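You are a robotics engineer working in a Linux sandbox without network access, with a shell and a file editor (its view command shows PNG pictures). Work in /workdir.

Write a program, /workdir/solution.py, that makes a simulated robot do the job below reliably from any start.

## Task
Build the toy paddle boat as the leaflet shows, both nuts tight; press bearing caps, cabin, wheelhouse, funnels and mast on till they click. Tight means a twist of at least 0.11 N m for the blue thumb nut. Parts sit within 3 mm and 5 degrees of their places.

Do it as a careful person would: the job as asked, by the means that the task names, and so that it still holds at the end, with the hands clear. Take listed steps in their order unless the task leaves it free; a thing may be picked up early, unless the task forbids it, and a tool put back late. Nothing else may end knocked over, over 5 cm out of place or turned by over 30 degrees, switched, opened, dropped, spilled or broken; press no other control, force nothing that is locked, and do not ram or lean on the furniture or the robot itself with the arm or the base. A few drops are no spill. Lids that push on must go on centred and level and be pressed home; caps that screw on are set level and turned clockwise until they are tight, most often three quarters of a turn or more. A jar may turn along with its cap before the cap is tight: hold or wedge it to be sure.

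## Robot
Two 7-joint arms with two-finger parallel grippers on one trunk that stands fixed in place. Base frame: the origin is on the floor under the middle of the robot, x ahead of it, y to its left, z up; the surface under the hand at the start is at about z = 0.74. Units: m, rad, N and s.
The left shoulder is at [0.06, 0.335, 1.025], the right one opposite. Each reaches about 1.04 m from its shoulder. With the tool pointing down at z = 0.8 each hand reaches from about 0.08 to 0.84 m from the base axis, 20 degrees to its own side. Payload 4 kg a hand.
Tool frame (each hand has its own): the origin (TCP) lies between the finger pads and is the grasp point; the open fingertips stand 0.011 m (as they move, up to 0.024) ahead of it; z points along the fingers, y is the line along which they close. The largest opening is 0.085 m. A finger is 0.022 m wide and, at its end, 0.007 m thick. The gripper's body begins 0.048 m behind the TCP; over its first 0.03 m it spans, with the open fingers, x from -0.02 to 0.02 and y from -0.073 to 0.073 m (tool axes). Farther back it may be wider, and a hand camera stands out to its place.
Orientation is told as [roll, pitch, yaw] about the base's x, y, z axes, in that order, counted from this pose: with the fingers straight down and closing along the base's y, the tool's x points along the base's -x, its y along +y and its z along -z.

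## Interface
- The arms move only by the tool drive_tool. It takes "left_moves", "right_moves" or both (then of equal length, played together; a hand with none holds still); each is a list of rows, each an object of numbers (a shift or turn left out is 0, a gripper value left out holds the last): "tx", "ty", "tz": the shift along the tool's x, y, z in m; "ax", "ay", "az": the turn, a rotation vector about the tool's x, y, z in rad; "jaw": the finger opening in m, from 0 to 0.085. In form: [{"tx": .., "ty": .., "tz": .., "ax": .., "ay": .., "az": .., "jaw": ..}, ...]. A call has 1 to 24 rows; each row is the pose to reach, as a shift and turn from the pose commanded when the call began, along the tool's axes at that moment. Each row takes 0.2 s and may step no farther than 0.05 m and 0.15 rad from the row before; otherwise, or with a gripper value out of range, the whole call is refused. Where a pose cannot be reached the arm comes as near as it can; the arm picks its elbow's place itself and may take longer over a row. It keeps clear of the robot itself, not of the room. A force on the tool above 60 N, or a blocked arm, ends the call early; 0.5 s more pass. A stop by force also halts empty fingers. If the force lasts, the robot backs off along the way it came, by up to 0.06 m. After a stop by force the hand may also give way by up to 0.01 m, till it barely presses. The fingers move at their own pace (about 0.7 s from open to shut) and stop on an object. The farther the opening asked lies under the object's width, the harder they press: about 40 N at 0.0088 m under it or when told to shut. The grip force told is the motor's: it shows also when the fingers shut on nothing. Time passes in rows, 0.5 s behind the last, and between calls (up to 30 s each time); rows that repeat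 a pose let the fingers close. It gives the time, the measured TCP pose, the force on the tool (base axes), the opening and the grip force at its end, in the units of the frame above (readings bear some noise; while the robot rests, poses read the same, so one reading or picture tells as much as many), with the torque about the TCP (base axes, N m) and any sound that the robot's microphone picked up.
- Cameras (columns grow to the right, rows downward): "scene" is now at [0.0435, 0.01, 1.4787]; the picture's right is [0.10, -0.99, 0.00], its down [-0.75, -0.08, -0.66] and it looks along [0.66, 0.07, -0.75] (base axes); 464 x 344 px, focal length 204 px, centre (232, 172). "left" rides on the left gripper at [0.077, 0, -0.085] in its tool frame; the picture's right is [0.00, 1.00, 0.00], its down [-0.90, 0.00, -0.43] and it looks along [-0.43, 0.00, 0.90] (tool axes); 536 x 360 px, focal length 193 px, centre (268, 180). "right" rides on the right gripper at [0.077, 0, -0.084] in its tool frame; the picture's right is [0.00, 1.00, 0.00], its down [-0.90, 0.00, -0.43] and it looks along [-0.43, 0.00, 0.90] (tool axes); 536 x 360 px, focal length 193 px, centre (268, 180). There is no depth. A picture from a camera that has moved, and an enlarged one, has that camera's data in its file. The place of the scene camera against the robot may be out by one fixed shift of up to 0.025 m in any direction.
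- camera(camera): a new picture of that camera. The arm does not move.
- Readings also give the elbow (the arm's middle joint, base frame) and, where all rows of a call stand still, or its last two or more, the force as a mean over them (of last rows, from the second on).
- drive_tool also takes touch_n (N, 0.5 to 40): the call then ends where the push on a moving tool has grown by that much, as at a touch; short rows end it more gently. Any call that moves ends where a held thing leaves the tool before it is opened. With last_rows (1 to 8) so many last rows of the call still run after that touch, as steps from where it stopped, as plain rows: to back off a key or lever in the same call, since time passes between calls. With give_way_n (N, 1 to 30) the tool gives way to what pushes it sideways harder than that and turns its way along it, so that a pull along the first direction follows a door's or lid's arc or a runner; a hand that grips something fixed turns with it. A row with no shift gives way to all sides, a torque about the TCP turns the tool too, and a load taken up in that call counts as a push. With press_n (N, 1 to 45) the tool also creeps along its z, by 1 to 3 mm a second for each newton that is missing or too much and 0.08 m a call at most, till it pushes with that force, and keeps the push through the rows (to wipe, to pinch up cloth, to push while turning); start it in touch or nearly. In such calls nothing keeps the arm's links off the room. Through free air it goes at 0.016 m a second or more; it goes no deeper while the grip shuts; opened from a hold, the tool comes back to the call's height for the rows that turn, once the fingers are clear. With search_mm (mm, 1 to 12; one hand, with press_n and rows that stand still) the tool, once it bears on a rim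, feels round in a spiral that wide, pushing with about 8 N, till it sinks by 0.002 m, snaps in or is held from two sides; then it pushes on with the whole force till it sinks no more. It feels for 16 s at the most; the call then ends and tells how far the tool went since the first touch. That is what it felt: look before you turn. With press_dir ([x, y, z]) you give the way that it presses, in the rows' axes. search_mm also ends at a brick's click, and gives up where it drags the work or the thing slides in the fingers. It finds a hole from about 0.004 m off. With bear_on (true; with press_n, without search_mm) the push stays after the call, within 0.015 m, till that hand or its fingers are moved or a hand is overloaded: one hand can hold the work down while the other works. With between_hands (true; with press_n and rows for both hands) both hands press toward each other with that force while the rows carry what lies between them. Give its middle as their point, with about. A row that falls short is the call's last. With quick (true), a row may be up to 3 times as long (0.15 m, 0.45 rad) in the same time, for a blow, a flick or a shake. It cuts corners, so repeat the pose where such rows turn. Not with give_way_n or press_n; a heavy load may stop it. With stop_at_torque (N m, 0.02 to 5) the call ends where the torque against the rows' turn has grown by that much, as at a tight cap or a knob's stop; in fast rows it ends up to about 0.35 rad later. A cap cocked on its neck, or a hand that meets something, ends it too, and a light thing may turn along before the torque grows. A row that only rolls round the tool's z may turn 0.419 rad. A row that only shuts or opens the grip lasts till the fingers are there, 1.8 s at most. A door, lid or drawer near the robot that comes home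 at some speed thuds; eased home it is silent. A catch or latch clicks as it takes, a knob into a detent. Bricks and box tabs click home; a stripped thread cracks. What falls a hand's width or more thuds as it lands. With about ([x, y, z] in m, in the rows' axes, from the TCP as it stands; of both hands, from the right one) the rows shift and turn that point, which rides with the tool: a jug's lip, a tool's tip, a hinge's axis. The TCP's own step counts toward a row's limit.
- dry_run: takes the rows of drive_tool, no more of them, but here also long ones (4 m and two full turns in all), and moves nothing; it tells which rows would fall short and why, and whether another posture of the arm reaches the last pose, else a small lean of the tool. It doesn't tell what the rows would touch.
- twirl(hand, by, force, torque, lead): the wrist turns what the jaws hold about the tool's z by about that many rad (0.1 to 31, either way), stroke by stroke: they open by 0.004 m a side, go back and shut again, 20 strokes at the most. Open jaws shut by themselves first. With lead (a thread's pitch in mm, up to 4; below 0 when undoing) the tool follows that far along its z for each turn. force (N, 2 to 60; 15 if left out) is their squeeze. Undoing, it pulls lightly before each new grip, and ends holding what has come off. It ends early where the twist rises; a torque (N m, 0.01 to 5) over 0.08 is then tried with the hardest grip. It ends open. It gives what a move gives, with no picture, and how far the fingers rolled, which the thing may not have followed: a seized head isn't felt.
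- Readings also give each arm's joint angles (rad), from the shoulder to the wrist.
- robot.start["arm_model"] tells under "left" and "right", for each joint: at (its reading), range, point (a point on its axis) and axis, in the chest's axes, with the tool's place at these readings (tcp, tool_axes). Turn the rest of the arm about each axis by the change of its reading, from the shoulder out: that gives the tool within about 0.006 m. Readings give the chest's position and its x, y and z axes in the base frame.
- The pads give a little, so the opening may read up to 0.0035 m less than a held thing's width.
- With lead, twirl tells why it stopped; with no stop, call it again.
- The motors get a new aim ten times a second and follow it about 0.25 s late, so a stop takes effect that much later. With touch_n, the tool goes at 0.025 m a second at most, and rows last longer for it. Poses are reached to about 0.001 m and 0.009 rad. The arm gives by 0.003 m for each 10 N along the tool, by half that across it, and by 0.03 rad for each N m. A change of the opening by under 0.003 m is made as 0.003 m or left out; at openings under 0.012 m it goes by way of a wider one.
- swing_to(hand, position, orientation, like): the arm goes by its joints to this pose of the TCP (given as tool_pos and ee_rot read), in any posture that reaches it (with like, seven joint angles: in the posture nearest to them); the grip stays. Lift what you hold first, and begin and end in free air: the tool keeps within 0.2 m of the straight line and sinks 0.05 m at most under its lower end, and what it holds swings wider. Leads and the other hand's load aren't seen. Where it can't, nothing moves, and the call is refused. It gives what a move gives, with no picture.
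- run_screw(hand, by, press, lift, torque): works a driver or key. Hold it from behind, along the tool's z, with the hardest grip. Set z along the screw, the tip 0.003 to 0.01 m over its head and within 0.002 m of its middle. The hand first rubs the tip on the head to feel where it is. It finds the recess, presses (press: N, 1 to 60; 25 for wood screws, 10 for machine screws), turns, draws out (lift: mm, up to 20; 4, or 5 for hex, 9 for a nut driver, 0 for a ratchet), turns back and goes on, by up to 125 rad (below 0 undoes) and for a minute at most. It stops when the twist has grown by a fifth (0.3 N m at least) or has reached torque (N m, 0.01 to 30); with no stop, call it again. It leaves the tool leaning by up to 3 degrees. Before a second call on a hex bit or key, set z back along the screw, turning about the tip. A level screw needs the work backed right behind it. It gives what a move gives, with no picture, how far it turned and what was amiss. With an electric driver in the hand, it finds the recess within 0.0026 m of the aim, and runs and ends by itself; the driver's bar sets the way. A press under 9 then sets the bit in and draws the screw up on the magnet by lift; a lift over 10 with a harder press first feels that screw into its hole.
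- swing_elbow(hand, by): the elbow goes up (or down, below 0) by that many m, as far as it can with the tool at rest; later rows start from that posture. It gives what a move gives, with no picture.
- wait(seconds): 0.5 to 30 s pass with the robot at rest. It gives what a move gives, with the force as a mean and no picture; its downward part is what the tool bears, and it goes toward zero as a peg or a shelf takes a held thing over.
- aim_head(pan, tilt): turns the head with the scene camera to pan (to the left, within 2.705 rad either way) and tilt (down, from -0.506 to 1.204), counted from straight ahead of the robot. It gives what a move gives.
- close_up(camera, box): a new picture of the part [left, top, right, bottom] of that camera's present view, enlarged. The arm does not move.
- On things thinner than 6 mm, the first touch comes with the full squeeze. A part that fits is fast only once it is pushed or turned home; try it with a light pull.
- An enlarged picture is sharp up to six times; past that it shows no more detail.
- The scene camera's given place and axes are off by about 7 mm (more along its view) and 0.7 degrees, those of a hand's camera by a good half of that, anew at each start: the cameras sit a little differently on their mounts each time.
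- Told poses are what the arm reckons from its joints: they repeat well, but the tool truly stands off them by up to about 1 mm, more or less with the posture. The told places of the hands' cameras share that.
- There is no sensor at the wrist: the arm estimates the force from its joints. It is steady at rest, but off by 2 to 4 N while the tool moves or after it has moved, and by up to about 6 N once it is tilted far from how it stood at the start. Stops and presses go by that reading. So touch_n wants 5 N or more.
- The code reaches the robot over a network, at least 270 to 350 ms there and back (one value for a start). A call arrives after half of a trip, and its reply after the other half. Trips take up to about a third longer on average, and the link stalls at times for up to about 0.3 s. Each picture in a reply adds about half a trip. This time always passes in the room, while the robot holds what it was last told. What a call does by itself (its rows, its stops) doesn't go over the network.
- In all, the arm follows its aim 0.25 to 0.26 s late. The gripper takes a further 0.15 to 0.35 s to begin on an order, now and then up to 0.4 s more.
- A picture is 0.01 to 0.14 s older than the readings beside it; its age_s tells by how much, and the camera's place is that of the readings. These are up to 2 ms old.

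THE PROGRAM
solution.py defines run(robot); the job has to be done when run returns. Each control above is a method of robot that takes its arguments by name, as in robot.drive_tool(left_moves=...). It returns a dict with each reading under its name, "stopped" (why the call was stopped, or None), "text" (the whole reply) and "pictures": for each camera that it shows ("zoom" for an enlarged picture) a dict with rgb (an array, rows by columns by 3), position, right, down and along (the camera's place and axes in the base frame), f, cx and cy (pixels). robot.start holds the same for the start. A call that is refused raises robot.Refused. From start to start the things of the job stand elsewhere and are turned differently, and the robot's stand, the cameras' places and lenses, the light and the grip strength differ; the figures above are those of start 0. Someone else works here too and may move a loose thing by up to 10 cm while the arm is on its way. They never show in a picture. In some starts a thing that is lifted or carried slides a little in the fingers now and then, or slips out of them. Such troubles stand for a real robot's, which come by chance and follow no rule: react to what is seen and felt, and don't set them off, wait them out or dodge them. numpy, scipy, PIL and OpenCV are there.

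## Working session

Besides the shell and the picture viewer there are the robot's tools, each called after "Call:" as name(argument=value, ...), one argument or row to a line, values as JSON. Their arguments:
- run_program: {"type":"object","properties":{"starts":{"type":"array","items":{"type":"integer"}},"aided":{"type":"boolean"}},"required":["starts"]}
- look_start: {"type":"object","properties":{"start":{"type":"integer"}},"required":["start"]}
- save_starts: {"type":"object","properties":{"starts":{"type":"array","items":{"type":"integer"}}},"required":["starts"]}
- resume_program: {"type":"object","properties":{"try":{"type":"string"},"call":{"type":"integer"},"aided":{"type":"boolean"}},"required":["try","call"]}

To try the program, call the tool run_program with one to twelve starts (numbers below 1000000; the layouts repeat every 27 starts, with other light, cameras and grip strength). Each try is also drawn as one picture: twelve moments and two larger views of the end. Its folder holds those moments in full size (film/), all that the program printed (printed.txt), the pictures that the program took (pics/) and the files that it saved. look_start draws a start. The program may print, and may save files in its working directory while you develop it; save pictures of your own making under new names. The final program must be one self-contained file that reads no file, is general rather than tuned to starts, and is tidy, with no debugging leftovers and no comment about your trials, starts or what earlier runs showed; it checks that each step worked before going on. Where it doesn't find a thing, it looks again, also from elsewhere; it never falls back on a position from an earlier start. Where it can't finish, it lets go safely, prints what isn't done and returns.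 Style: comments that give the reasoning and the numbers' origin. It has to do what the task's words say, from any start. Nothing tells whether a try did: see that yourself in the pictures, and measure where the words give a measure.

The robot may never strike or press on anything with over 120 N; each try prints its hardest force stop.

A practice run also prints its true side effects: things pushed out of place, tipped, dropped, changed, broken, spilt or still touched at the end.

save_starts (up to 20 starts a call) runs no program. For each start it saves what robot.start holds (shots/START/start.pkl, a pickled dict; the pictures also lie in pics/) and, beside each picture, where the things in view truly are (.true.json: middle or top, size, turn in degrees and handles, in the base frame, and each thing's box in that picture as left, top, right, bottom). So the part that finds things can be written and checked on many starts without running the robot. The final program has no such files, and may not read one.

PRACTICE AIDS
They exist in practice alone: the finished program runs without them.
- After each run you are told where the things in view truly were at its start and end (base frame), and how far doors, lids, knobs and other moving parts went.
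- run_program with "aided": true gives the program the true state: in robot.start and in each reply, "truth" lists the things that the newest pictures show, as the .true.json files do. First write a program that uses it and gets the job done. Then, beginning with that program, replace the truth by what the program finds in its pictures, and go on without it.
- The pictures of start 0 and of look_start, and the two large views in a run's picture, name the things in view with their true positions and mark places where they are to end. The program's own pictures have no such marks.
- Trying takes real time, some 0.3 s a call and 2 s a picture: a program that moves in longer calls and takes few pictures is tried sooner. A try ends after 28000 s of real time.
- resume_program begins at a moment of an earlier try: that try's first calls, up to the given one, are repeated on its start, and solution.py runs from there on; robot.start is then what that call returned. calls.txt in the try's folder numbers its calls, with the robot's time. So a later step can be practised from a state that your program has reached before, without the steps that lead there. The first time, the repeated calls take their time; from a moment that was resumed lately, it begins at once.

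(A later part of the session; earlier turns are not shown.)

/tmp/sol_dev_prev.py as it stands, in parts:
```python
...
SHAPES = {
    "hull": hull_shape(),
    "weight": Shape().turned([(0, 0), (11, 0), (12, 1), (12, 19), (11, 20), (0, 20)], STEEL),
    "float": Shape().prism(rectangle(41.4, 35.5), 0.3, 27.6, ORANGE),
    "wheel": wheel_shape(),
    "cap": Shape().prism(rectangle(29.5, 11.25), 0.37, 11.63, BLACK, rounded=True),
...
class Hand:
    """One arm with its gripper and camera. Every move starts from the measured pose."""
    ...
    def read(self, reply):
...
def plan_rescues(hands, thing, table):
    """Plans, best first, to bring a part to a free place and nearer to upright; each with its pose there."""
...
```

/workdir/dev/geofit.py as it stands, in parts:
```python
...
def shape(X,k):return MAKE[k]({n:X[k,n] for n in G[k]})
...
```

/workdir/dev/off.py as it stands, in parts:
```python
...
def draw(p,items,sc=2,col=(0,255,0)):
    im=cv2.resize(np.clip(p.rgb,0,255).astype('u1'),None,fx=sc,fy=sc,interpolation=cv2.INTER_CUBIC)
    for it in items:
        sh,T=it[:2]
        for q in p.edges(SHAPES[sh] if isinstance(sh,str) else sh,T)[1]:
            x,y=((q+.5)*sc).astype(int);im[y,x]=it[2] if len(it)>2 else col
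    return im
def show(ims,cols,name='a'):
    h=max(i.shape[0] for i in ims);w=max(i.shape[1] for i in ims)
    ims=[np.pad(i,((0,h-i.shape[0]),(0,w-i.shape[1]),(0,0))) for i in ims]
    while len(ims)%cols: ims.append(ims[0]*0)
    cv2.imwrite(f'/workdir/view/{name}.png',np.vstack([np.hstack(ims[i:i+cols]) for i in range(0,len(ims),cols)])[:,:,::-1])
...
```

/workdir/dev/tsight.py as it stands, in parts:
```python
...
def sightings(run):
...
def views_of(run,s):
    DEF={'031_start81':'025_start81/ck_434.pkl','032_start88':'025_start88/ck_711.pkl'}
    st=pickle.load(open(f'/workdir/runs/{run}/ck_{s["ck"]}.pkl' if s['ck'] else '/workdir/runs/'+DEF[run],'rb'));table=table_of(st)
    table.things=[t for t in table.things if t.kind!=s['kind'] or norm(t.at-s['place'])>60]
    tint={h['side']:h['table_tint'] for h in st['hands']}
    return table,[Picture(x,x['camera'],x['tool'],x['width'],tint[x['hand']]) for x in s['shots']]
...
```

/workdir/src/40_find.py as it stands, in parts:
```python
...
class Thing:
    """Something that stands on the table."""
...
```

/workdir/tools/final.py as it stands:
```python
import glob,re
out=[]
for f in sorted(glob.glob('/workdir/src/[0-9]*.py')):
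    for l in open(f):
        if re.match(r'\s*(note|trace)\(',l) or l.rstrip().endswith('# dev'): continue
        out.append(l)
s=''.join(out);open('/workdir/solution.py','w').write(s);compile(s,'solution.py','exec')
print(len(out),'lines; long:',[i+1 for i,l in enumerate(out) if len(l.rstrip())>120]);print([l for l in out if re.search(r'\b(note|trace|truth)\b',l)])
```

```bash
cd /workdir; export OMP_NUM_THREADS=1; cat > /tmp/t2.py <<'EOF'
import sys
__name__='x'
exec(open('/workdir/dev/tsight.py').read())
class R: pass
r=R();r.start=pickle.load(open('/workdir/shots/0/start.pkl','rb'))
hands=[Hand(r,'left'),Hand(r,'right')]
run='032_start88';s=sightings(run)[0];table,ps=views_of(run,s);kind='funnel'
t=Thing(kind,SHAPES[kind],pickle.load(open('/tmp/T88.pkl','rb')));table.things.append(t)
t0=time.time();p,T=next(plan_rescues(hands,t,table),(None,None));print(p and (p.cost,p.grip,p.opening),time.time()-t0)
run='031_start81';S=sightings(run)
for s in S: print(s['kind'],s['place'],s['score'],s['at'])
s=S[2];table,ps=views_of(run,s)
show([draw(p,[],1) for p in ps],2,'a')
EOF
python3 /tmp/t2.py; grep -n "^\*" runs/031_start81/log.txt | grep -v "  pose" | head -30; tail -30 runs/031_start81/printed.txt
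```

```text
None 13.282813787460327
cap [698.66  67.49 760.  ] 0.0 [703.39  34.56 753.26]
cap [716.54  24.29 760.  ] 0.001 [706.58  21.13 759.05]
cap [637.67 140.47 760.  ] 0.0 [633.63 154.47 788.93]
cap [725.25 -71.61 760.  ] 0.0 [731.63 -82.62 748.66]
cap [584.13 -19.89 760.  ] 0.04 [580.35 -17.39 753.7 ]
cap [785.36 425.46 760.  ] 0.027 [789.66 429.   755.71]
38:* survey ['cap'] hull:0.37(655,30) cap:0.67(648,393) cabin:0.53(797,317) wheelh:0.49(789,446) deck:0.58(870,-263) ring:0.60(582,-17) funnel:0.48(703,-269) nut:0.48(688,-225) nut:0.47(723,-86) mast:0.53(736,-360) purple:0.47(585,-188) green :0.59(626,-219) funnel:0.55(767,-161)
39:* odd cap [array([698.66,  67.49]), array([716.54,  24.29]), array([637.67, 140.47]), array([725.25, -71.61]), array([584.13, -19.89]), array([785.36, 425.46]), array([800.96, 274.21]), array([ 695.41, -211.88]), array([656.86, 183.64])]
84:* sight cap [698.66  67.49 760.  ] [714.15  32.4  750.63] 0.0 [-0.25  0.96 -0.15] [703.39  34.56 753.26] 743.446
129:* sight cap [716.54  24.29 760.  ] [718.79  17.73 752.25] 0.001 [0.82 0.53 0.21] [706.58  21.13 759.05] 742.903
174:* sight cap [637.67 140.47 760.  ] [639.34 140.47 779.33] 0.0 [-0.93  0.29  0.23] [633.63 154.47 788.93] 772.468
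220:* sight cap [725.25 -71.61 760.  ] [728.25 -74.61 744.  ] 0.0 [0.06 0.57 0.82] [731.63 -82.62 748.66] 740.0
265:* sight cap [584.13 -19.89 760.  ] [581.13 -18.39 747.  ] 0.04 [0.48 0.57 0.66] [580.35 -17.39 753.7 ] 740.0
311:* sight cap [785.36 425.46 760.  ] [802.86 436.96 745.5 ] 0.027 [-0.73  0.61  0.3 ] [789.66 429.   755.71] 740.0
312:* spare [114.39  38.4 ]
313:* berth [655.94  30.32 739.05] -1.29 [114.39  38.4 ]
314:* recovered cap
347:* survey ['cap'] hull:0.46(656,30) cap:0.61(648,392) cabin:0.54(797,316) wheelh:0.52(789,444) deck:0.60(870,-263) ring:0.58(582,-17) funnel:0.49(704,-269) nut:0.41(688,-226) nut:0.44(723,-86) mast:0.52(736,-361) purple:0.48(585,-188) green :0.56(626,-219) funnel:0.57(767,-161)
348:* plan cap left 4.189 29.8 41.8 tilt 0.0 yaw 0.426 0.282
353:* inspect cap [(0.886, array([-0.02,  0.  ,  0.06]), 2.01)]
358:* load cap 0.95 [ 0.14 -0.   -0.03] [-0.07  0.28 -1.74] [0.24 0.37 0.14]
362:* boat 0.691 [655.95  29.82 739.87] -1.289 [-0.38 -0.66  0.83] [-0.52 -2.2 ]
364:* hold right 7.2 [68.    0.   31.12] yaw -0.766 tilt 0.0
372:* load cap 0.95 [-0.04  0.   -0.14] [0.66 0.22 0.85] [0.17 0.15 0.28]
373:* fitted hull 0.759 [-0.04  0.72 -0.04] [-0.09  0.32  0.89]
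376:* off [ 0.45 -0.57  8.29] [2.84 3.08 0.11]
378:* depth cap True [-0.45 -0.27  0.69]
380:* press cap 14 [ 0.25 -0.47  0.49] False
382:* press cap 22 [-0.15 -0.07 -0.41] True
```

View /workdir/view/a.png

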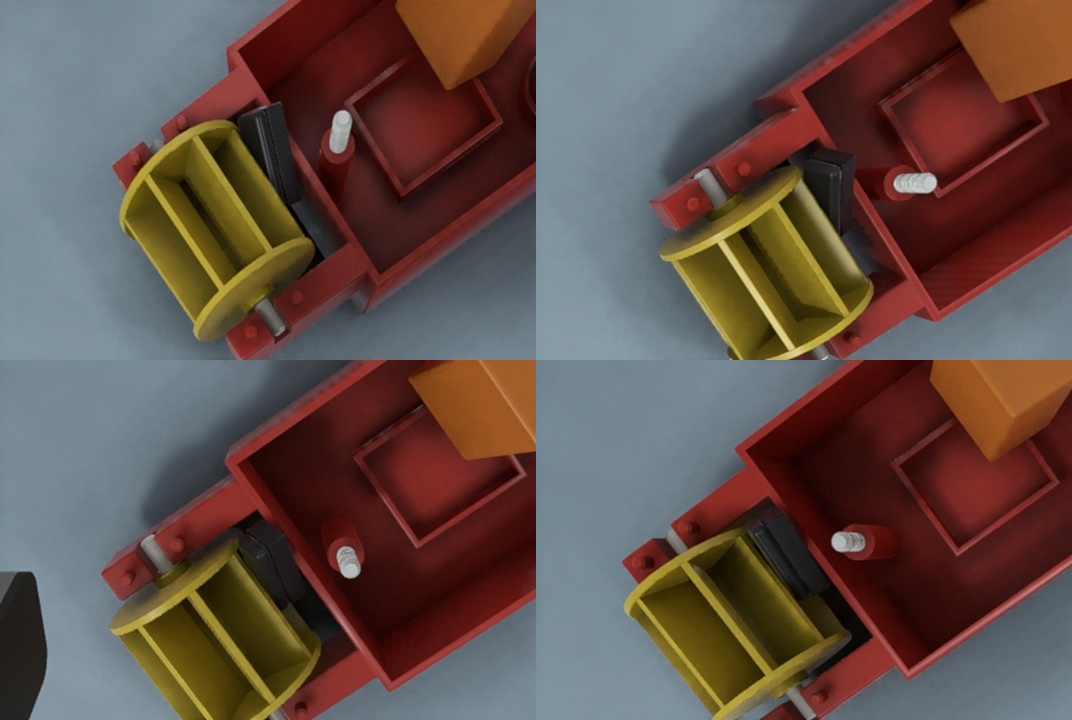

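```bash
cd /workdir; python3 tools/final.py; cp -r src /tmp/src_v7; cp solution.py /tmp/final_v7.py; grep -h "TROUBLE\|changed" runs/02[3-6]*/log.txt | cut -c1-70 | sed 's/[-0-9.]\+/N/g' | sort | uniq -c | sort -rn | head -40
```

```text
2016 lines; long: []
[]
     99   #N l drive touch_n=N n=N d=[N, N, N, N] N> [N N
     82   #N l drive touch_n=N n=N d=[N, N, N, N] N> [N  N
     51   #N r drive touch_n=N n=N d=[N, N, N, N] N> [N N
     39   #N r drive touch_n=N n=N d=[N, N, N, N] N> [N  N
     27 * TROUBLE let go on purpose
     16   #N l drive touch_n=N n=N d=[N, N, N, N] N> [N   N
     14   #N l drive touch_n=N n=N d=[N, N, N, N] N> [N  N 
     10 * TROUBLE the left hand can't reach [N N N]
      8   #N r drive touch_n=N n=N d=[N, N, N, N] N> [N   N
      8   #N l drive touch_n=N n=N d=[N, N, N, N] N> [N N 
      7 * TROUBLE the right hand can't reach [N N N]
      7 * TROUBLE the fingers met something on their way down to the cap
      6 * TROUBLE the ring is not in the fingers as it should be
      6 * TROUBLE the left hand was stopped: stopped in row N (left hand): the
      5 * TROUBLE the wheelhouse is not to be seen
      5 * TROUBLE the right hand can't reach [ N N  N]
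      5 * TROUBLE no hand can get the float out and upright
      4 * TROUBLE the funnel is not to be seen
      4 * TROUBLE the cap is not to be seen
      4   #N r drive touch_n=N n=N d=[N, N, N, N] N> [N  N 
      3 * changed funnel False []
      3 * TROUBLE the right hand can't reach [N  N N]
      3 * TROUBLE the cap doesn't go into its place
      3 * TROUBLE no hand can get the hull out and upright
      3   #N r drive touch_n=N n=N d=[N, N, N, N] N> [N N 
      3   #N r drive touch_n=N n=N d=[N, N, N, N] N> [ N N
      3   #N l drive touch_n=N n=N d=[N, N, N, N] N> [N  N N
      2 * TROUBLE the nut jams before it is down
      2 * TROUBLE the fingers did not close on the weight
      2 * TROUBLE the cap is not where it lay
      2 * TROUBLE no hand can bring the cap to its place
      2   #N l drive touch_n=N n=N d=[N, N, N, N] N> [ N N
      1 * changed float False [('float', N, [N, N])]
      1 * changed cap False [('cap', N, [N, N])]
      1 * TROUBLE the weight is not in the fingers as it should be
      1 * TROUBLE the left hand was stopped: stopped in row N (left hand): th
      1 * TROUBLE the left hand can't reach [N  N N]
      1 * TROUBLE the left hand can't reach [ N N  N]
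      1 * TROUBLE the left hand can't reach [ N  N N]
      1 * TROUBLE the fingers did not close on the nut
```

Call:
run_program(
  starts=[136,138,140,141,143,145,147,152,154,135,149,151],
)

```text
start 136: the program ran to its end; ended at 1371 s after 550 calls; force stops 0; side effects: none; picture: runs/033_start136/film.png
truly, at the start (base frame, m): red boat hull middle [0.71, 0.067, 0.767], turned -114.0 degrees; steel ballast weight middle [0.573, 0.233, 0.75], turned -85.0 degrees; steel ballast weight middle [0.579, 0.319, 0.75], turned -113.0 degrees; orange float block middle [0.631, 0.367, 0.754], turned -100.0 degrees; yellow paddle wheel middle [0.741, 0.287, 0.766], turned -103.0 degrees; cream deck middle [0.799, -0.234, 0.747], turned -101.0 degrees; green sailor middle [0.662, -0.143, 0.758], turned -84.0 degrees; purple sailor middle [0.701, -0.274, 0.758], turned -96.0 degrees; orange life ring middle [0.572, -0.03, 0.745], turned -68.0 degrees; black bearing cap middle [0.699, 0.407, 0.746], turned -87.0 degrees; black bearing cap middle [0.67, 0.272, 0.746], turned -102.0 degrees; blue thumb nut middle [0.704, -0.125, 0.749], turned -76.0 degrees; blue thumb nut middle [0.67, -0.184, 0.749], turned -115.0 degrees; white cabin middle [0.856, 0.287, 0.761], turned -97.0 degrees; blue wheelhouse middle [0.778, 0.394, 0.757], turned -101.0 degrees; red funnel middle [0.645, -0.28, 0.759], turned -86.0 degrees
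truly, at the end (base frame, m): red boat hull middle [0.658, 0.041, 0.767], turned -88.0 degrees; steel ballast weight middle [0.681, 0.01, 0.754], turned -53.0 degrees; steel ballast weight middle [0.637, 0.009, 0.754], turned -140.0 degrees; orange float block middle [0.658, 0.059, 0.758], turned 92.0 degrees; yellow paddle wheel middle [0.655, 0.155, 0.771], turned 92.0 degrees; cream deck middle [0.66, 0.014, 0.785], turned -88.0 degrees; green sailor middle [0.629, -0.003, 0.8], turned -22.0 degrees; purple sailor middle [0.691, -0.001, 0.8], turned -48.0 degrees; orange life ring middle [0.662, -0.058, 0.787], turned -36.0 degrees; black bearing cap middle [0.69, 0.156, 0.784], turned -88.0 degrees; black bearing cap middle [0.62, 0.154, 0.784], turned -88.0 degrees; blue thumb nut middle [0.656, 0.103, 0.791], turned -50.0 degrees; blue thumb nut middle [0.66, -0.023, 0.791], turned -118.0 degrees; white cabin middle [0.659, 0.048, 0.804], turned -88.0 degrees; blue wheelhouse middle [0.659, 0.03, 0.834], turned -88.0 degrees; red funnel middle [0.644, 0.068, 0.835], turned -86.0 degrees
Trouble with the weight: the fingers did not close on the weight.
The boat is built.

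start 138: the program ran to its end; ended at 1428 s after 577 calls; force stops 0; side effects: none; picture: runs/033_start138/film.png
truly, at the start (base frame, m): red boat hull middle [0.699, 0.085, 0.767], turned -79.0 degrees; steel ballast weight middle [0.558, 0.145, 0.75], turned -74.0 degrees; steel ballast weight middle [0.596, 0.228, 0.75], turned -88.0 degrees; orange float block middle [0.576, 0.415, 0.754], turned -109.0 degrees; yellow paddle wheel middle [0.717, 0.287, 0.766], turned -86.0 degrees; cream deck middle [0.821, -0.189, 0.747], turned -96.0 degrees; green sailor middle [0.719, -0.24, 0.758], turned -126.0 degrees; purple sailor middle [0.636, -0.183, 0.758], turned -89.0 degrees; orange life ring middle [0.591, -0.101, 0.745], turned -124.0 degrees; black bearing cap middle [0.688, 0.422, 0.746], turned -90.0 degrees; blue thumb nut middle [0.714, -0.148, 0.749], turned -92.0 degrees; blue thumb nut middle [0.673, -0.145, 0.749], turned -93.0 degrees; white cabin middle [0.812, 0.315, 0.761], turned -108.0 degrees; blue wheelhouse middle [0.751, 0.448, 0.757], turned -97.0 degrees; red funnel middle [0.655, -0.223, 0.759], turned -88.0 degrees; red funnel middle [0.764, -0.343, 0.759], turned -53.0 degrees
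truly, at the end (base frame, m): red boat hull middle [0.667, 0.072, 0.767], turned -107.0 degrees; steel ballast weight middle [0.637, 0.048, 0.754], turned 17.0 degrees; steel ballast weight middle [0.678, 0.035, 0.754], turned -75.0 degrees; orange float block middle [0.672, 0.089, 0.758], turned 72.0 degrees; yellow paddle wheel middle [0.699, 0.182, 0.771], turned 73.0 degrees; cream deck middle [0.66, 0.046, 0.785], turned -107.0 degrees; green sailor middle [0.626, 0.04, 0.8], turned -68.0 degrees; purple sailor middle [0.684, 0.022, 0.8], turned -16.0 degrees; orange life ring middle [0.639, -0.023, 0.787], turned -111.0 degrees; black bearing cap middle [0.734, 0.171, 0.784], turned -107.0 degrees; black bearing cap middle [0.667, 0.191, 0.784], turned -107.0 degrees; blue thumb nut middle [0.648, 0.011, 0.791], turned -76.0 degrees; blue thumb nut middle [0.685, 0.131, 0.791], turned -76.0 degrees; white cabin middle [0.669, 0.078, 0.804], turned -107.0 degrees; blue wheelhouse middle [0.664, 0.061, 0.834], turned -107.0 degrees; red funnel middle [0.662, 0.102, 0.835], turned -74.0 degrees
Trouble with the weight: the left hand was stopped: stopped in row 3 (left hand): the held thing left the tool; the commanded pose is now the measured one.
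Trouble with the float: the fingers did not close on the float.
The boat is built.

start 140: the program ran to its end; ended at 1330 s after 536 calls; force stops 0; side effects: none; picture: runs/033_start140/film.png
truly, at the start (base frame, m): red boat hull middle [0.699, 0.088, 0.767], turned -63.0 degrees; steel ballast weight middle [0.563, 0.276, 0.75], turned -118.0 degrees; steel ballast weight middle [0.602, 0.347, 0.75], turned -90.0 degrees; orange float block middle [0.584, 0.451, 0.754], turned -96.0 degrees; yellow paddle wheel middle [0.681, 0.282, 0.766], turned -99.0 degrees; cream deck middle [0.786, -0.208, 0.747], turned -97.0 degrees; green sailor middle [0.553, -0.13, 0.758], turned -74.0 degrees; purple sailor middle [0.679, -0.15, 0.758], turned -92.0 degrees; orange life ring middle [0.633, -0.143, 0.745], turned -99.0 degrees; black bearing cap middle [0.667, 0.409, 0.746], turned -88.0 degrees; black bearing cap middle [0.746, 0.407, 0.746], turned -75.0 degrees; blue thumb nut middle [0.657, -0.09, 0.749], turned -84.0 degrees; blue thumb nut middle [0.678, -0.193, 0.749], turned -98.0 degrees; white cabin middle [0.802, 0.317, 0.761], turned -48.0 degrees; blue wheelhouse middle [0.896, 0.376, 0.757], turned -72.0 degrees; red funnel middle [0.673, -0.249, 0.759], turned -113.0 degrees
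truly, at the end (base frame, m): red boat hull middle [0.608, 0.093, 0.767], turned -82.0 degrees; yellow paddle wheel middle [0.592, 0.205, 0.771], turned 98.0 degrees; cream deck middle [0.613, 0.066, 0.785], turned -81.0 degrees; green sailor middle [0.584, 0.046, 0.8], turned 10.0 degrees; purple sailor middle [0.646, 0.056, 0.8], turned -23.0 degrees; orange life ring middle [0.624, -0.006, 0.787], turned -45.0 degrees; black bearing cap middle [0.626, 0.21, 0.784], turned -82.0 degrees; black bearing cap middle [0.557, 0.2, 0.784], turned -81.0 degrees; blue thumb nut middle [0.618, 0.029, 0.791], turned -73.0 degrees; blue thumb nut middle [0.599, 0.154, 0.791], turned -57.0 degrees; white cabin middle [0.608, 0.099, 0.804], turned -81.0 degrees; blue wheelhouse middle [0.61, 0.081, 0.834], turned -81.0 degrees; red funnel middle [0.591, 0.118, 0.835], turned -134.0 degrees; red funnel middle [0.618, 0.122, 0.835], turned -56.0 degrees; yellow mast middle [0.61, 0.085, 0.867], turned -36.0 degrees
The boat is built.

start 141: the program ran to its end; ended at 1206 s after 514 calls; force stops 0; side effects: none; picture: runs/033_start141/film.png
truly, at the start (base frame, m): red boat hull middle [0.691, 0.062, 0.767], turned -93.0 degrees; steel ballast weight middle [0.598, 0.279, 0.75], turned -86.0 degrees; steel ballast weight middle [0.559, 0.213, 0.75], turned -123.0 degrees; orange float block middle [0.641, 0.453, 0.754], turned -45.0 degrees; yellow paddle wheel middle [0.724, 0.255, 0.766], turned -78.0 degrees; cream deck middle [0.823, -0.193, 0.747], turned -98.0 degrees; green sailor middle [0.555, -0.193, 0.758], turned -88.0 degrees; purple sailor middle [0.605, -0.182, 0.758], turned -76.0 degrees; orange life ring middle [0.66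, -0.139, 0.745], turned -91.0 degrees; black bearing cap middle [0.578, 0.38, 0.746], turned -120.0 degrees; black bearing cap middle [0.644, 0.378, 0.746], turned -98.0 degrees; blue thumb nut middle [0.799, -0.039, 0.749], turned -90.0 degrees; blue thumb nut middle [0.715, -0.189, 0.749], turned -106.0 degrees; white cabin middle [0.85, 0.257, 0.761], turned -49.0 degrees; blue wheelhouse middle [0.911, 0.348, 0.757], turned -125.0 degrees; red funnel middle [0.659, -0.271, 0.759], turned -83.0 degrees
truly, at the end (base frame, m): red boat hull middle [0.655, 0.046, 0.767], turned -94.0 degrees; steel ballast weight middle [0.631, 0.016, 0.754], turned -105.0 degrees; steel ballast weight middle [0.675, 0.013, 0.754], turned -97.0 degrees; orange float block middle [0.656, 0.064, 0.758], turned -94.0 degrees; yellow paddle wheel middle [0.663, 0.16, 0.771], turned -94.0 degrees; cream deck middle [0.653, 0.019, 0.785], turned -95.0 degrees; green sailor middle [0.621, 0.006, 0.8], turned -17.0 degrees; purple sailor middle [0.683, 0.001, 0.8], turned -20.0 degrees; orange life ring middle [0.647, -0.054, 0.787], turned -81.0 degrees; black bearing cap middle [0.629, 0.162, 0.784], turned -94.0 degrees; black bearing cap middle [0.698, 0.157, 0.784], turned -94.0 degrees; blue thumb nut middle [0.66, 0.108, 0.791], turned -38.0 degrees; blue thumb nut middle [0.65, -0.018, 0.791], turned -65.0 degrees; white cabin middle [0.656, 0.052, 0.804], turned -95.0 degrees; blue wheelhouse middle [0.654, 0.034, 0.834], turned -94.0 degrees; red funnel middle [0.644, 0.074, 0.835], turned -93.0 degrees
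The boat is built.

start 143: the program ran to its end; ended at 1256 s after 503 calls; force stops 0; side effects: none; picture: runs/033_start143/film.png
truly, at the start (base frame, m): red boat hull middle [0.718, 0.062, 0.767], turned -94.0 degrees; steel ballast weight middle [0.726, 0.34, 0.75], turned -97.0 degrees; steel ballast weight middle [0.637, 0.341, 0.75], turned -114.0 degrees; orange float block middle [0.575, 0.405, 0.754], turned -97.0 degrees; yellow paddle wheel middle [0.671, 0.264, 0.766], turned -74.0 degrees; cream deck middle [0.832, -0.288, 0.747], turned -121.0 degrees; green sailor middle [0.698, -0.173, 0.758], turned -111.0 degrees; purple sailor middle [0.628, -0.237, 0.758], turned -89.0 degrees; orange life ring middle [0.616, -0.069, 0.745], turned -118.0 degrees; black bearing cap middle [0.775, 0.38, 0.746], turned -114.0 degrees; black bearing cap middle [0.704, 0.394, 0.746], turned -76.0 degrees; blue thumb nut middle [0.663, -0.126, 0.749], turned -78.0 degrees; blue thumb nut middle [0.656, -0.19, 0.749], turned -85.0 degrees; white cabin middle [0.818, 0.305, 0.761], turned -44.0 degrees; blue wheelhouse middle [0.883, 0.394, 0.757], turned -77.0 degrees; red funnel middle [0.648, -0.302, 0.759], turned -83.0 degrees
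truly, at the end (base frame, m): red boat hull middle [0.654, 0.051, 0.767], turned -69.0 degrees; steel ballast weight middle [0.686, 0.028, 0.754], turned -62.0 degrees; steel ballast weight middle [0.645, 0.012, 0.754], turned -107.0 degrees; orange float block middle [0.647, 0.067, 0.758], turned 111.0 degrees; yellow paddle wheel middle [0.613, 0.156, 0.771], turned -69.0 degrees; cream deck middle [0.664, 0.026, 0.785], turned -69.0 degrees; green sailor middle [0.642, 0.0, 0.8], turned -15.0 degrees; purple sailor middle [0.699, 0.023, 0.8], turned -113.0 degrees; orange life ring middle [0.691, -0.042, 0.787], turned -171.0 degrees; black bearing cap middle [0.58, 0.144, 0.784], turned -68.0 degrees; black bearing cap middle [0.645, 0.17, 0.784], turned -69.0 degrees; blue thumb nut middle [0.631, 0.108, 0.791], turned -107.0 degrees; blue thumb nut middle [0.677, -0.009, 0.791], turned -39.0 degrees; white cabin middle [0.652, 0.057, 0.804], turned -69.0 degrees; blue wheelhouse middle [0.659, 0.04, 0.834], turned -69.0 degrees; red funnel middle [0.632, 0.072, 0.835], turned -76.0 degrees
The boat is built.

start 145: the program ran to its end; ended at 1340 s after 538 calls; force stops 0; side effects: none; picture: runs/033_start145/film.png
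truly, at the start (base frame, m): red boat hull middle [0.734, 0.088, 0.767], turned -66.0 degrees; steel ballast weight middle [0.565, 0.255, 0.75], turned -102.0 degrees; steel ballast weight middle [0.565, 0.338, 0.75], turned -82.0 degrees; orange float block middle [0.676, 0.463, 0.754], turned -107.0 degrees; yellow paddle wheel middle [0.703, 0.31, 0.766], turned -89.0 degrees; cream deck middle [0.842, -0.269, 0.747], turned -60.0 degrees; green sailor middle [0.636, -0.204, 0.758], turned -127.0 degrees; purple sailor middle [0.698, -0.149, 0.758], turned -106.0 degrees; orange life ring middle [0.58, -0.022, 0.745], turned -126.0 degrees; black bearing cap middle [0.8, 0.263, 0.746], turned -94.0 degrees; black bearing cap middle [0.607, 0.265, 0.746], turned -81.0 degrees; blue thumb nut middle [0.58, -0.077, 0.749], turned -66.0 degrees; blue thumb nut middle [0.683, -0.22, 0.749], turned -117.0 degrees; white cabin middle [0.841, 0.33, 0.761], turned -93.0 degrees; blue wheelhouse middle [0.883, 0.426, 0.757], turned -132.0 degrees; red funnel middle [0.666, -0.273, 0.759], turned -58.0 degrees
truly, at the end (base frame, m): red boat hull middle [0.68, 0.018, 0.767], turned -84.0 degrees; steel ballast weight middle [0.661, -0.016, 0.754], turned -81.0 degrees; steel ballast weight middle [0.705, -0.012, 0.754], turned -61.0 degrees; orange float block middle [0.678, 0.036, 0.758], turned 96.0 degrees; yellow paddle wheel middle [0.668, 0.132, 0.771], turned -84.0 degrees; cream deck middle [0.683, -0.008, 0.785], turned -84.0 degrees; green sailor middle [0.654, -0.027, 0.8], turned -47.0 degrees; purple sailor middle [0.716, -0.021, 0.8], turned -55.0 degrees; orange life ring middle [0.691, -0.08, 0.787], turned -89.0 degrees; black bearing cap middle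 [0.633, 0.128, 0.784], turned -84.0 degrees; black bearing cap middle [0.703, 0.135, 0.784], turned -84.0 degrees; blue thumb nut middle [0.686, -0.045, 0.791], turned -30.0 degrees; blue thumb nut middle [0.674, 0.08, 0.791], turned -45.0 degrees; white cabin middle [0.68, 0.025, 0.804], turned -84.0 degrees; blue wheelhouse middle [0.682, 0.007, 0.834], turned -84.0 degrees; red funnel middle [0.664, 0.045, 0.835], turned -68.0 degrees
Trouble with the deck: the right hand was stopped: stopped in row 3 (right hand): the held thing left the tool; the commanded pose is now the measured one.
The boat is built.

start 147: the program ran to its end; ended at 1252 s after 497 calls; force stops 0; side effects: none; picture: runs/033_start147/film.png
truly, at the start (base frame, m): red boat hull middle [0.696, 0.054, 0.767], turned -79.0 degrees; steel ballast weight middle [0.608, 0.239, 0.75], turned -98.0 degrees; steel ballast weight middle [0.575, 0.339, 0.75], turned -96.0 degrees; orange float block middle [0.573, 0.445, 0.754], turned -71.0 degrees; yellow paddle wheel middle [0.686, 0.314, 0.766], turned -95.0 degrees; cream deck middle [0.874, -0.233, 0.747], turned -64.0 degrees; green sailor middle [0.705, -0.128, 0.758], turned -117.0 degrees; purple sailor middle [0.713, -0.203, 0.758], turned -91.0 degrees; orange life ring middle [0.57, -0.131, 0.745], turned -89.0 degrees; black bearing cap middle [0.754, 0.338, 0.746], turned -82.0 degrees; black bearing cap middle [0.763, 0.401, 0.746], turned -82.0 degrees; blue thumb nut middle [0.818, -0.075, 0.749], turned -84.0 degrees; blue thumb nut middle [0.655, -0.116, 0.749], turned -61.0 degrees; white cabin middle [0.82, 0.217, 0.761], turned -76.0 degrees; blue wheelhouse middle [0.801, 0.305, 0.757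], turned -79.0 degrees; red funnel middle [0.73, -0.259, 0.759], turned -92.0 degrees
truly, at the end (base frame, m): red boat hull middle [0.636, 0.061, 0.767], turned -81.0 degrees; steel ballast weight middle [0.619, 0.026, 0.754], turned -89.0 degrees; steel ballast weight middle [0.663, 0.032, 0.754], turned -74.0 degrees; orange float block middle [0.634, 0.079, 0.758], turned -81.0 degrees; yellow paddle wheel middle [0.62, 0.174, 0.771], turned 99.0 degrees; cream deck middle [0.64, 0.034, 0.785], turned -81.0 degrees; green sailor middle [0.612, 0.014, 0.8], turned -33.0 degrees; purple sailor middle [0.673, 0.023, 0.8], turned -23.0 degrees; orange life ring middle [0.651, -0.039, 0.787], turned -50.0 degrees; black bearing cap middle [0.584, 0.169, 0.784], turned -81.0 degrees; black bearing cap middle [0.653, 0.179, 0.784], turned -81.0 degrees; blue thumb nut middle [0.627, 0.122, 0.791], turned -20.0 degrees; blue thumb nut middle [0.646, -0.002, 0.791], turned -24.0 degrees; white cabin middle [0.635, 0.067, 0.804], turned -81.0 degrees; blue wheelhouse middle [0.638, 0.049, 0.834], turned -81.0 degrees; red funnel middle [0.618, 0.086, 0.835], turned -98.0 degrees
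The boat is built.

start 152: the program ran to its end; ended at 1309 s after 534 calls; force stops 0; side effects: none; picture: runs/033_start152/film.png
truly, at the start (base frame, m): red boat hull middle [0.694, 0.085, 0.767], turned -118.0 degrees; steel ballast weight middle [0.586, 0.278, 0.75], turned -59.0 degrees; steel ballast weight middle [0.617, 0.332, 0.75], turned -96.0 degrees; orange float block middle [0.614, 0.464, 0.754], turned -98.0 degrees; yellow paddle wheel middle [0.748, 0.313, 0.766], turned -81.0 degrees; cream deck middle [0.855, -0.231, 0.747], turned -94.0 degrees; green sailor middle [0.59, -0.192, 0.758], turned -97.0 degrees; purple sailor middle [0.569, -0.271, 0.758], turned -97.0 degrees; orange life ring middle [0.68, -0.141, 0.745], turned -107.0 degrees; black bearing cap middle [0.622, 0.397, 0.746], turned -59.0 degrees; black bearing cap middle [0.819, 0.268, 0.746], turned -105.0 degrees; blue thumb nut middle [0.735, -0.087, 0.749], turned -77.0 degrees; blue thumb nut middle [0.774, -0.203, 0.749], turned -97.0 degrees; white cabin middle [0.882, 0.249, 0.761], turned -95.0 degrees; blue wheelhouse middle [0.717, 0.439, 0.757], turned -88.0 degrees; red funnel middle [0.697, -0.261, 0.759], turned -69.0 degrees
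truly, at the end (base frame, m): red boat hull middle [0.665, 0.066, 0.767], turned -120.0 degrees; yellow paddle wheel middle [0.722, 0.165, 0.771], turned 60.0 degrees; cream deck middle [0.651, 0.042, 0.785], turned -120.0 degrees; green sailor middle [0.616, 0.044, 0.8], turned -52.0 degrees; purple sailor middle [0.67, 0.013, 0.8], turned -37.0 degrees; orange life ring middle [0.615, -0.021, 0.787], turned -77.0 degrees; black bearing cap middle [0.753, 0.147, 0.784], turned -120.0 degrees; black bearing cap middle [0.692, 0.182, 0.784], turned -120.0 degrees; blue thumb nut middle [0.633, 0.01, 0.791], turned -60.0 degrees; blue thumb nut middle [0.697, 0.119, 0.791], turned -58.0 degrees; white cabin middle [0.668, 0.071, 0.804], turned -120.0 degrees; blue wheelhouse middle [0.659, 0.055, 0.834], turned -120.0 degrees; red funnel middle [0.691, 0.082, 0.835], turned -24.0 degrees; red funnel middle [0.667, 0.096, 0.835], turned -115.0 degrees; yellow mast middle [0.661, 0.058, 0.867], turned -21.0 degrees
Trouble with the wheelhouse: the fingers did not close on the wheelhouse.
The boat is built.

start 154: the program ran to its end; ended at 1251 s after 505 calls; force stops 0; side effects: none; picture: runs/033_start154/film.png
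truly, at the start (base frame, m): red boat hull middle [0.72, 0.042, 0.767], turned -95.0 degrees; steel ballast weight middle [0.598, 0.269, 0.75], turned -85.0 degrees; steel ballast weight middle [0.58, 0.332, 0.75], turned -90.0 degrees; orange float block middle [0.625, 0.459, 0.754], turned -70.0 degrees; yellow paddle wheel middle [0.743, 0.249, 0.766], turned -124.0 degrees; cream deck middle [0.78, -0.246, 0.747], turned -91.0 degrees; green sailor middle [0.655, -0.137, 0.758], turned -96.0 degrees; purple sailor middle [0.578, -0.187, 0.758], turned -79.0 degrees; orange life ring middle [0.567, -0.029, 0.745], turned -96.0 degrees; black bearing cap middle [0.63, 0.321, 0.746], turned -58.0 degrees; black bearing cap middle [0.747, 0.43, 0.746], turned -72.0 degrees; blue thumb nut middle [0.821, -0.055, 0.749], turned -64.0 degrees; blue thumb nut middle [0.69, -0.235, 0.749], turned -64.0 degrees; white cabin middle [0.855, 0.292, 0.761], turned -74.0 degrees; blue wheelhouse middle [0.82, 0.449, 0.757], turned -128.0 degrees; red funnel middle [0.654, -0.184, 0.759], turned -118.0 degrees
truly, at the end (base frame, m): red boat hull middle [0.669, 0.03, 0.767], turned -98.0 degrees; steel ballast weight middle [0.643, 0.002, 0.754], turned -93.0 degrees; steel ballast weight middle [0.687, -0.004, 0.754], turned -82.0 degrees; orange float block middle [0.672, 0.048, 0.758], turned -98.0 degrees; yellow paddle wheel middle [0.686, 0.143, 0.771], turned 82.0 degrees; cream deck middle [0.665, 0.003, 0.785], turned -98.0 degrees; green sailor middle [0.633, -0.008, 0.8], turned -74.0 degrees; purple sailor middle [0.693, -0.016, 0.8], turned -27.0 degrees; orange life ring middle [0.656, -0.068, 0.787], turned -73.0 degrees; black bearing cap middle [0.65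, 0.148, 0.784], turned -98.0 degrees; black bearing cap middle [0.72, 0.138, 0.784], turned -98.0 degrees; blue thumb nut middle [0.678, 0.091, 0.791], turned -12.0 degrees; blue thumb nut middle [0.66, -0.033, 0.791], turned -25.0 degrees; white cabin middle [0.67, 0.036, 0.804], turned -98.0 degrees; blue wheelhouse middle [0.667, 0.018, 0.834], turned -98.0 degrees; red funnel middle [0.686, 0.055, 0.835], turned -81.0 degrees
The boat is built.

start 135: the program ran to its end; ended at 1488 s after 598 calls; force stops 0; side effects: none; picture: runs/033_start135/film.png
truly, at the start (base frame, m): red boat hull middle [0.728, 0.087, 0.767], turned -74.0 degrees; steel ballast weight middle [0.59, 0.256, 0.75], turned -108.0 degrees; steel ballast weight middle [0.573, 0.33, 0.75], turned -107.0 degrees; orange float block middle [0.675, 0.458, 0.754], turned -58.0 degrees; yellow paddle wheel middle [0.668, 0.304, 0.766], turned -80.0 degrees; cream deck middle [0.87, -0.263, 0.747], turned -92.0 degrees; green sailor middle [0.626, -0.219, 0.758], turned -110.0 degrees; purple sailor middle [0.586, -0.188, 0.758], turned -70.0 degrees; orange life ring middle [0.582, -0.018, 0.745], turned -80.0 degrees; black bearing cap middle [0.649, 0.394, 0.746], turned -65.0 degrees; black bearing cap middle [0.704, 0.387, 0.746], turned -87.0 degrees; blue thumb nut middle [0.723, -0.087, 0.749], turned -63.0 degrees; blue thumb nut middle [0.689, -0.226, 0.749], turned -72.0 degrees; white cabin middle [0.798, 0.317, 0.761], turned -76.0 degrees; blue wheelhouse middle [0.789, 0.444, 0.757], turned -106.0 degrees; red funnel middle [0.767, -0.162, 0.759], turned -72.0 degrees
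truly, at the end (base frame, m): red boat hull middle [0.649, 0.058, 0.767], turned -75.0 degrees; yellow paddle wheel middle [0.62, 0.168, 0.771], turned -75.0 degrees; cream deck middle [0.656, 0.031, 0.785], turned -75.0 degrees; green sailor middle [0.631, 0.008, 0.8], turned -19.0 degrees; purple sailor middle [0.69, 0.024, 0.8], turned -100.0 degrees; orange life ring middle [0.675, -0.039, 0.787], turned -35.0 degrees; black bearing cap middle [0.586, 0.159, 0.784], turned -75.0 degrees; black bearing cap middle [0.654, 0.177, 0.784], turned -76.0 degrees; blue thumb nut middle [0.633, 0.118, 0.791], turned -75.0 degrees; blue thumb nut middle [0.666, -0.004, 0.791], turned -15.0 degrees; white cabin middle [0.648, 0.063, 0.804], turned -75.0 degrees; blue wheelhouse middle [0.652, 0.046, 0.834], turned -75.0 degrees; red funnel middle [0.656, 0.087, 0.835], turned -13.0 degrees; red funnel middle [0.629, 0.08, 0.835], turned -58.0 degrees; yellow mast middle [0.651, 0.05, 0.867], turned -10.0 degrees
Trouble with the purple sailor: the left hand was stopped: stopped in row 6 (left hand): the held thing left the tool; the commanded pose is now the measured one.
The boat is built.

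start 149: the program ran to its end; ended at 1176 s after 489 calls; force stops 0; side effects: none; picture: runs/033_start149/film.png
truly, at the start (base frame, m): red boat hull middle [0.669, 0.053, 0.767], turned -90.0 degrees; steel ballast weight middle [0.628, 0.245, 0.75], turned -89.0 degrees; steel ballast weight middle [0.569, 0.334, 0.75], turned -101.0 degrees; orange float block middle [0.638, 0.316, 0.754], turned -89.0 degrees; yellow paddle wheel middle [0.725, 0.248, 0.766], turned -86.0 degrees; cream deck middle [0.799, -0.215, 0.747], turned -78.0 degrees; green sailor middle [0.574, -0.066, 0.758], turned -50.0 degrees; purple sailor middle [0.62, -0.282, 0.758], turned -56.0 degrees; orange life ring middle [0.578, -0.121, 0.745], turned -116.0 degrees; black bearing cap middle [0.647, 0.416, 0.746], turned -116.0 degrees; black bearing cap middle [0.713, 0.415, 0.746], turned -55.0 degrees; blue thumb nut middle [0.746, -0.071, 0.749], turned -100.0 degrees; blue thumb nut middle [0.691, -0.227, 0.749], turned -98.0 degrees; white cabin middle [0.815, 0.26, 0.761], turned -77.0 degrees; blue wheelhouse middle [0.87, 0.362, 0.757], turned -79.0 degrees; red funnel middle [0.653, -0.176, 0.759], turned -54.0 degrees
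truly, at the end (base frame, m): red boat hull middle [0.67, 0.05, 0.767], turned -91.0 degrees; steel ballast weight middle [0.647, 0.019, 0.754], turned -90.0 degrees; steel ballast weight middle [0.691, 0.018, 0.754], turned -87.0 degrees; orange float block middle [0.671, 0.069, 0.758], turned -91.0 degrees; yellow paddle wheel middle [0.673, 0.165, 0.771], turned -91.0 degrees; cream deck middle [0.669, 0.024, 0.785], turned -92.0 degrees; green sailor middle [0.638, 0.009, 0.8], turned -112.0 degrees; purple sailor middle [0.7, 0.007, 0.8], turned 18.0 degrees; orange life ring middle [0.667, -0.049, 0.787], turned -73.0 degrees; black bearing cap middle [0.638, 0.165, 0.784], turned -91.0 degrees; black bearing cap middle [0.708, 0.164, 0.784], turned -92.0 degrees; blue thumb nut middle [0.671, 0.112, 0.791], turned -149.0 degrees; blue thumb nut middle [0.668, -0.014, 0.791], turned -37.0 degrees; white cabin middle [0.67, 0.057, 0.804], turned -92.0 degrees; blue wheelhouse middle [0.67, 0.039, 0.834], turned -92.0 degrees; red funnel middle [0.685, 0.078, 0.835], turned -55.0 degrees
The boat is built.

start 151: the program ran to its end; ended at 1468 s after 588 calls; force stops 0; side effects: none; picture: runs/033_start151/film.png
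truly, at the start (base frame, m): red boat hull middle [0.681, 0.073, 0.767], turned -105.0 degrees; steel ballast weight middle [0.615, 0.257, 0.75], turned -64.0 degrees; steel ballast weight middle [0.613, 0.34, 0.75], turned -86.0 degrees; orange float block middle [0.593, 0.412, 0.754], turned -80.0 degrees; yellow paddle wheel middle [0.719, 0.311, 0.766], turned -90.0 degrees; cream deck middle [0.885, -0.269, 0.747], turned -56.0 degrees; green sailor middle [0.708, -0.204, 0.758], turned -87.0 degrees; purple sailor middle [0.739, -0.133, 0.758], turned -125.0 degrees; orange life ring middle [0.583, -0.158, 0.745], turned -126.0 degrees; black bearing cap middle [0.771, 0.41, 0.746], turned -67.0 degrees; black bearing cap middle [0.652, 0.377, 0.746], turned -98.0 degrees; blue thumb nut middle [0.672, -0.154, 0.749], turned -116.0 degrees; blue thumb nut middle [0.814, -0.069, 0.749], turned -79.0 degrees; white cabin middle [0.812, 0.294, 0.761], turned -73.0 degrees; blue wheelhouse middle [0.699, 0.436, 0.757], turned -94.0 degrees; red funnel middle [0.709, -0.264, 0.759], turned -71.0 degrees
truly, at the end (base frame, m): red boat hull middle [0.66, 0.065, 0.767], turned -106.0 degrees; yellow paddle wheel middle [0.692, 0.174, 0.771], turned 73.0 degrees; cream deck middle [0.654, 0.039, 0.785], turned -106.0 degrees; green sailor middle [0.62, 0.033, 0.8], turned -43.0 degrees; purple sailor middle [0.679, 0.015, 0.8], turned -81.0 degrees; orange life ring middle [0.633, -0.031, 0.787], turned -98.0 degrees; black bearing cap middle [0.659, 0.184, 0.784], turned -106.0 degrees; black bearing cap middle [0.726, 0.164, 0.784], turned -106.0 degrees; blue thumb nut middle [0.642, 0.003, 0.791], turned -105.0 degrees; blue thumb nut middle [0.678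, 0.124, 0.791], turned -38.0 degrees; white cabin middle [0.663, 0.071, 0.804], turned -106.0 degrees; blue wheelhouse middle [0.658, 0.054, 0.834], turned -106.0 degrees; red funnel middle [0.682, 0.087, 0.835], turned -11.0 degrees; red funnel middle [0.656, 0.095, 0.835], turned 133.0 degrees; yellow mast middle [0.659, 0.057, 0.867], turned -42.0 degrees
Trouble with the funnel: the left hand was stopped: stopped in row 5 (left hand): the held thing left the tool; the commanded pose is now the measured one.
The boat is built.
```

View /workdir/runs/033_start145/film.png

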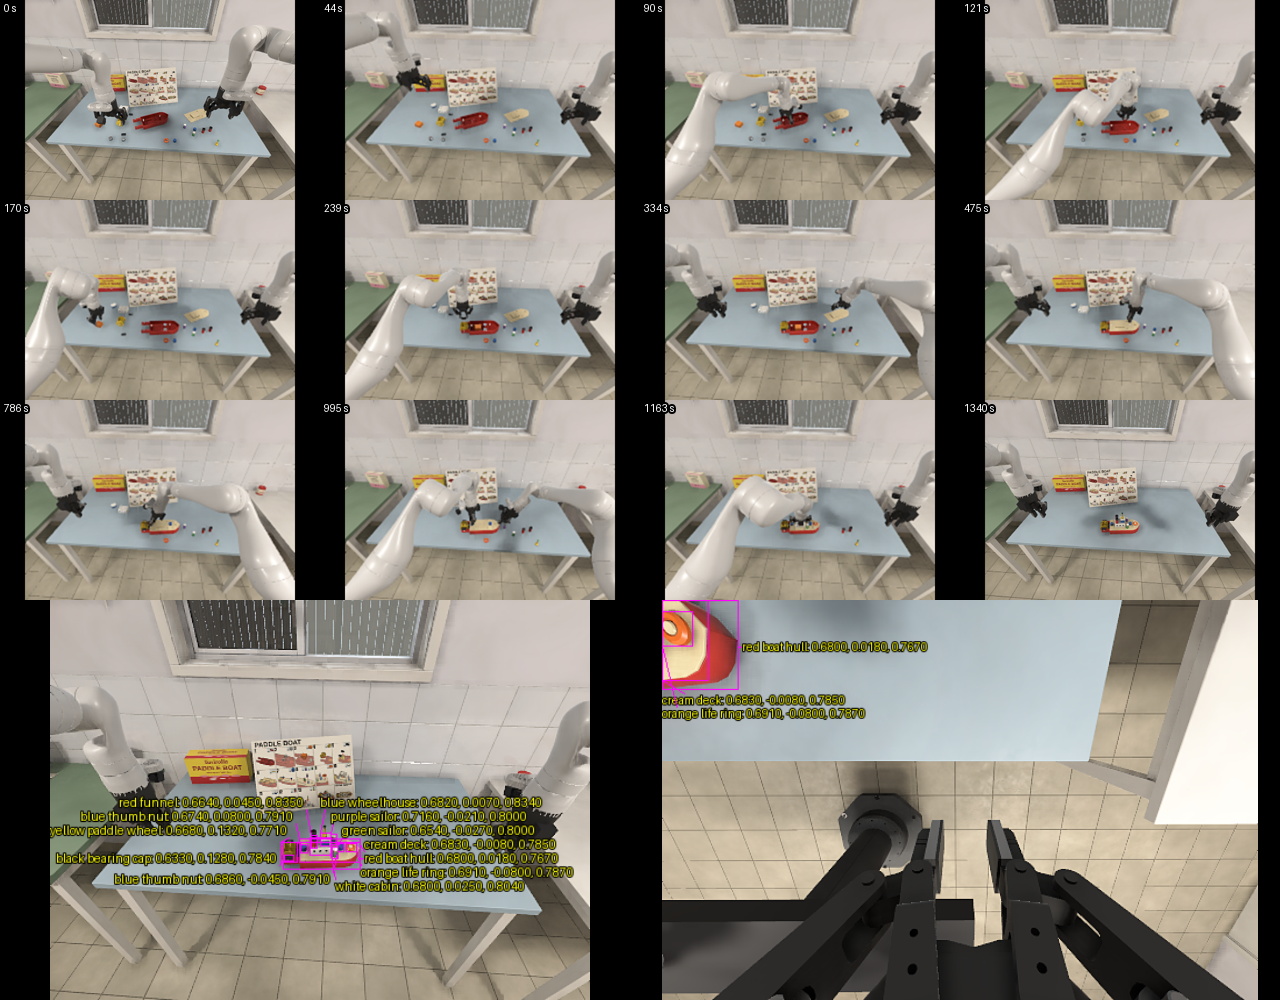

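```bash
cd /workdir; ls runs/033_start145 runs/033_start145/film; ls runs/033_start145/pics | wc -l; ls tools dev; cat runs/033_start145/printed.txt; grep -n -i "twirl" runs/033_start145/calls.txt | head
```

```text
runs/033_start145:
calls.txt
film
film.png
pics
printed.txt
solution.py

runs/033_start145/film:
00_0s.png
01_44s.png
02_90s.png
03_121s.png
04_170s.png
05_239s.png
06_334s.png
07_475s.png
08_786s.png
09_995s.png
10_1163s.png
11_1340s.png
298
dev:
ba.py
drop.py
e1.py
e2.py
e3.py
e4.py
e5.py
e6.py
e7.py
e8.py
fingfit.py
full.py
geo.pkl
geofit.py
harness.py
inject.py
lay.py
lib0.py
models.py
off.py
ortho.py
tcal.py
tcap.py
tfind.py
tplan.py
tres.py
tsight.py
tstray.py

tools:
closes.py
ed.py
final.py
joints.py
mk.sh
mk0.sh
montage.py
nut.py
res.sh
resn.py
shots.py
slides.py
Trouble with the deck: the right hand was stopped: stopped in row 3 (right hand): the held thing left the tool; the commanded pose is now the measured one.
The boat is built.
275:275 586.6 s twirl
280:280 657.1 s twirl
285:285 708.2 s twirl
290:290 726.4 s twirl
329:329 874.5 s twirl
334:334 944.9 s twirl
339:339 985.8 s twirl
345:345 1009.6 s twirl
```

```bash
cd /workdir; cat > tools/ends.py <<'EOF'
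# montage of the last film frame of each start of a run
import sys,glob,cv2,numpy as np
ims=[]
for d in sorted(glob.glob(f'/workdir/runs/{sys.argv[1]}_*')):
    im=cv2.imread(sorted(glob.glob(d+'/film/*.png'))[-1]);h,w=im.shape[:2]
    b,g,r=[im[...,i].astype(int) for i in range(3)]
    m=((r>110)&(r>2*g)&(r>2*b)).astype('f4');m[:int(h*.55)]=0
    y,x=np.unravel_index(cv2.GaussianBlur(m,(0,0),w/40).argmax(),m.shape);s=w//9
    c=cv2.resize(im[max(0,y-s):y+s//2,max(0,x-s):x+s],(480,360),interpolation=cv2.INTER_CUBIC);cv2.putText(c,d.split('start')[-1],(4,20),0,.7,(0,255,255),2);ims.append(c)
while len(ims)%4: ims.append(ims[0]*0)
cv2.imwrite('/workdir/view/a.png',np.vstack([np.hstack(ims[i:i+4]) for i in range(0,len(ims),4)]))
EOF
python3 tools/ends.py 033; ls view | head -80; ls runs/033_start145/pics | tail -5
```

```text
a.png
b.png
c.png
c1.png
c2.png
geo
571_zoom.png
574_zoom.json
574_zoom.png
577_zoom.json
577_zoom.png
```

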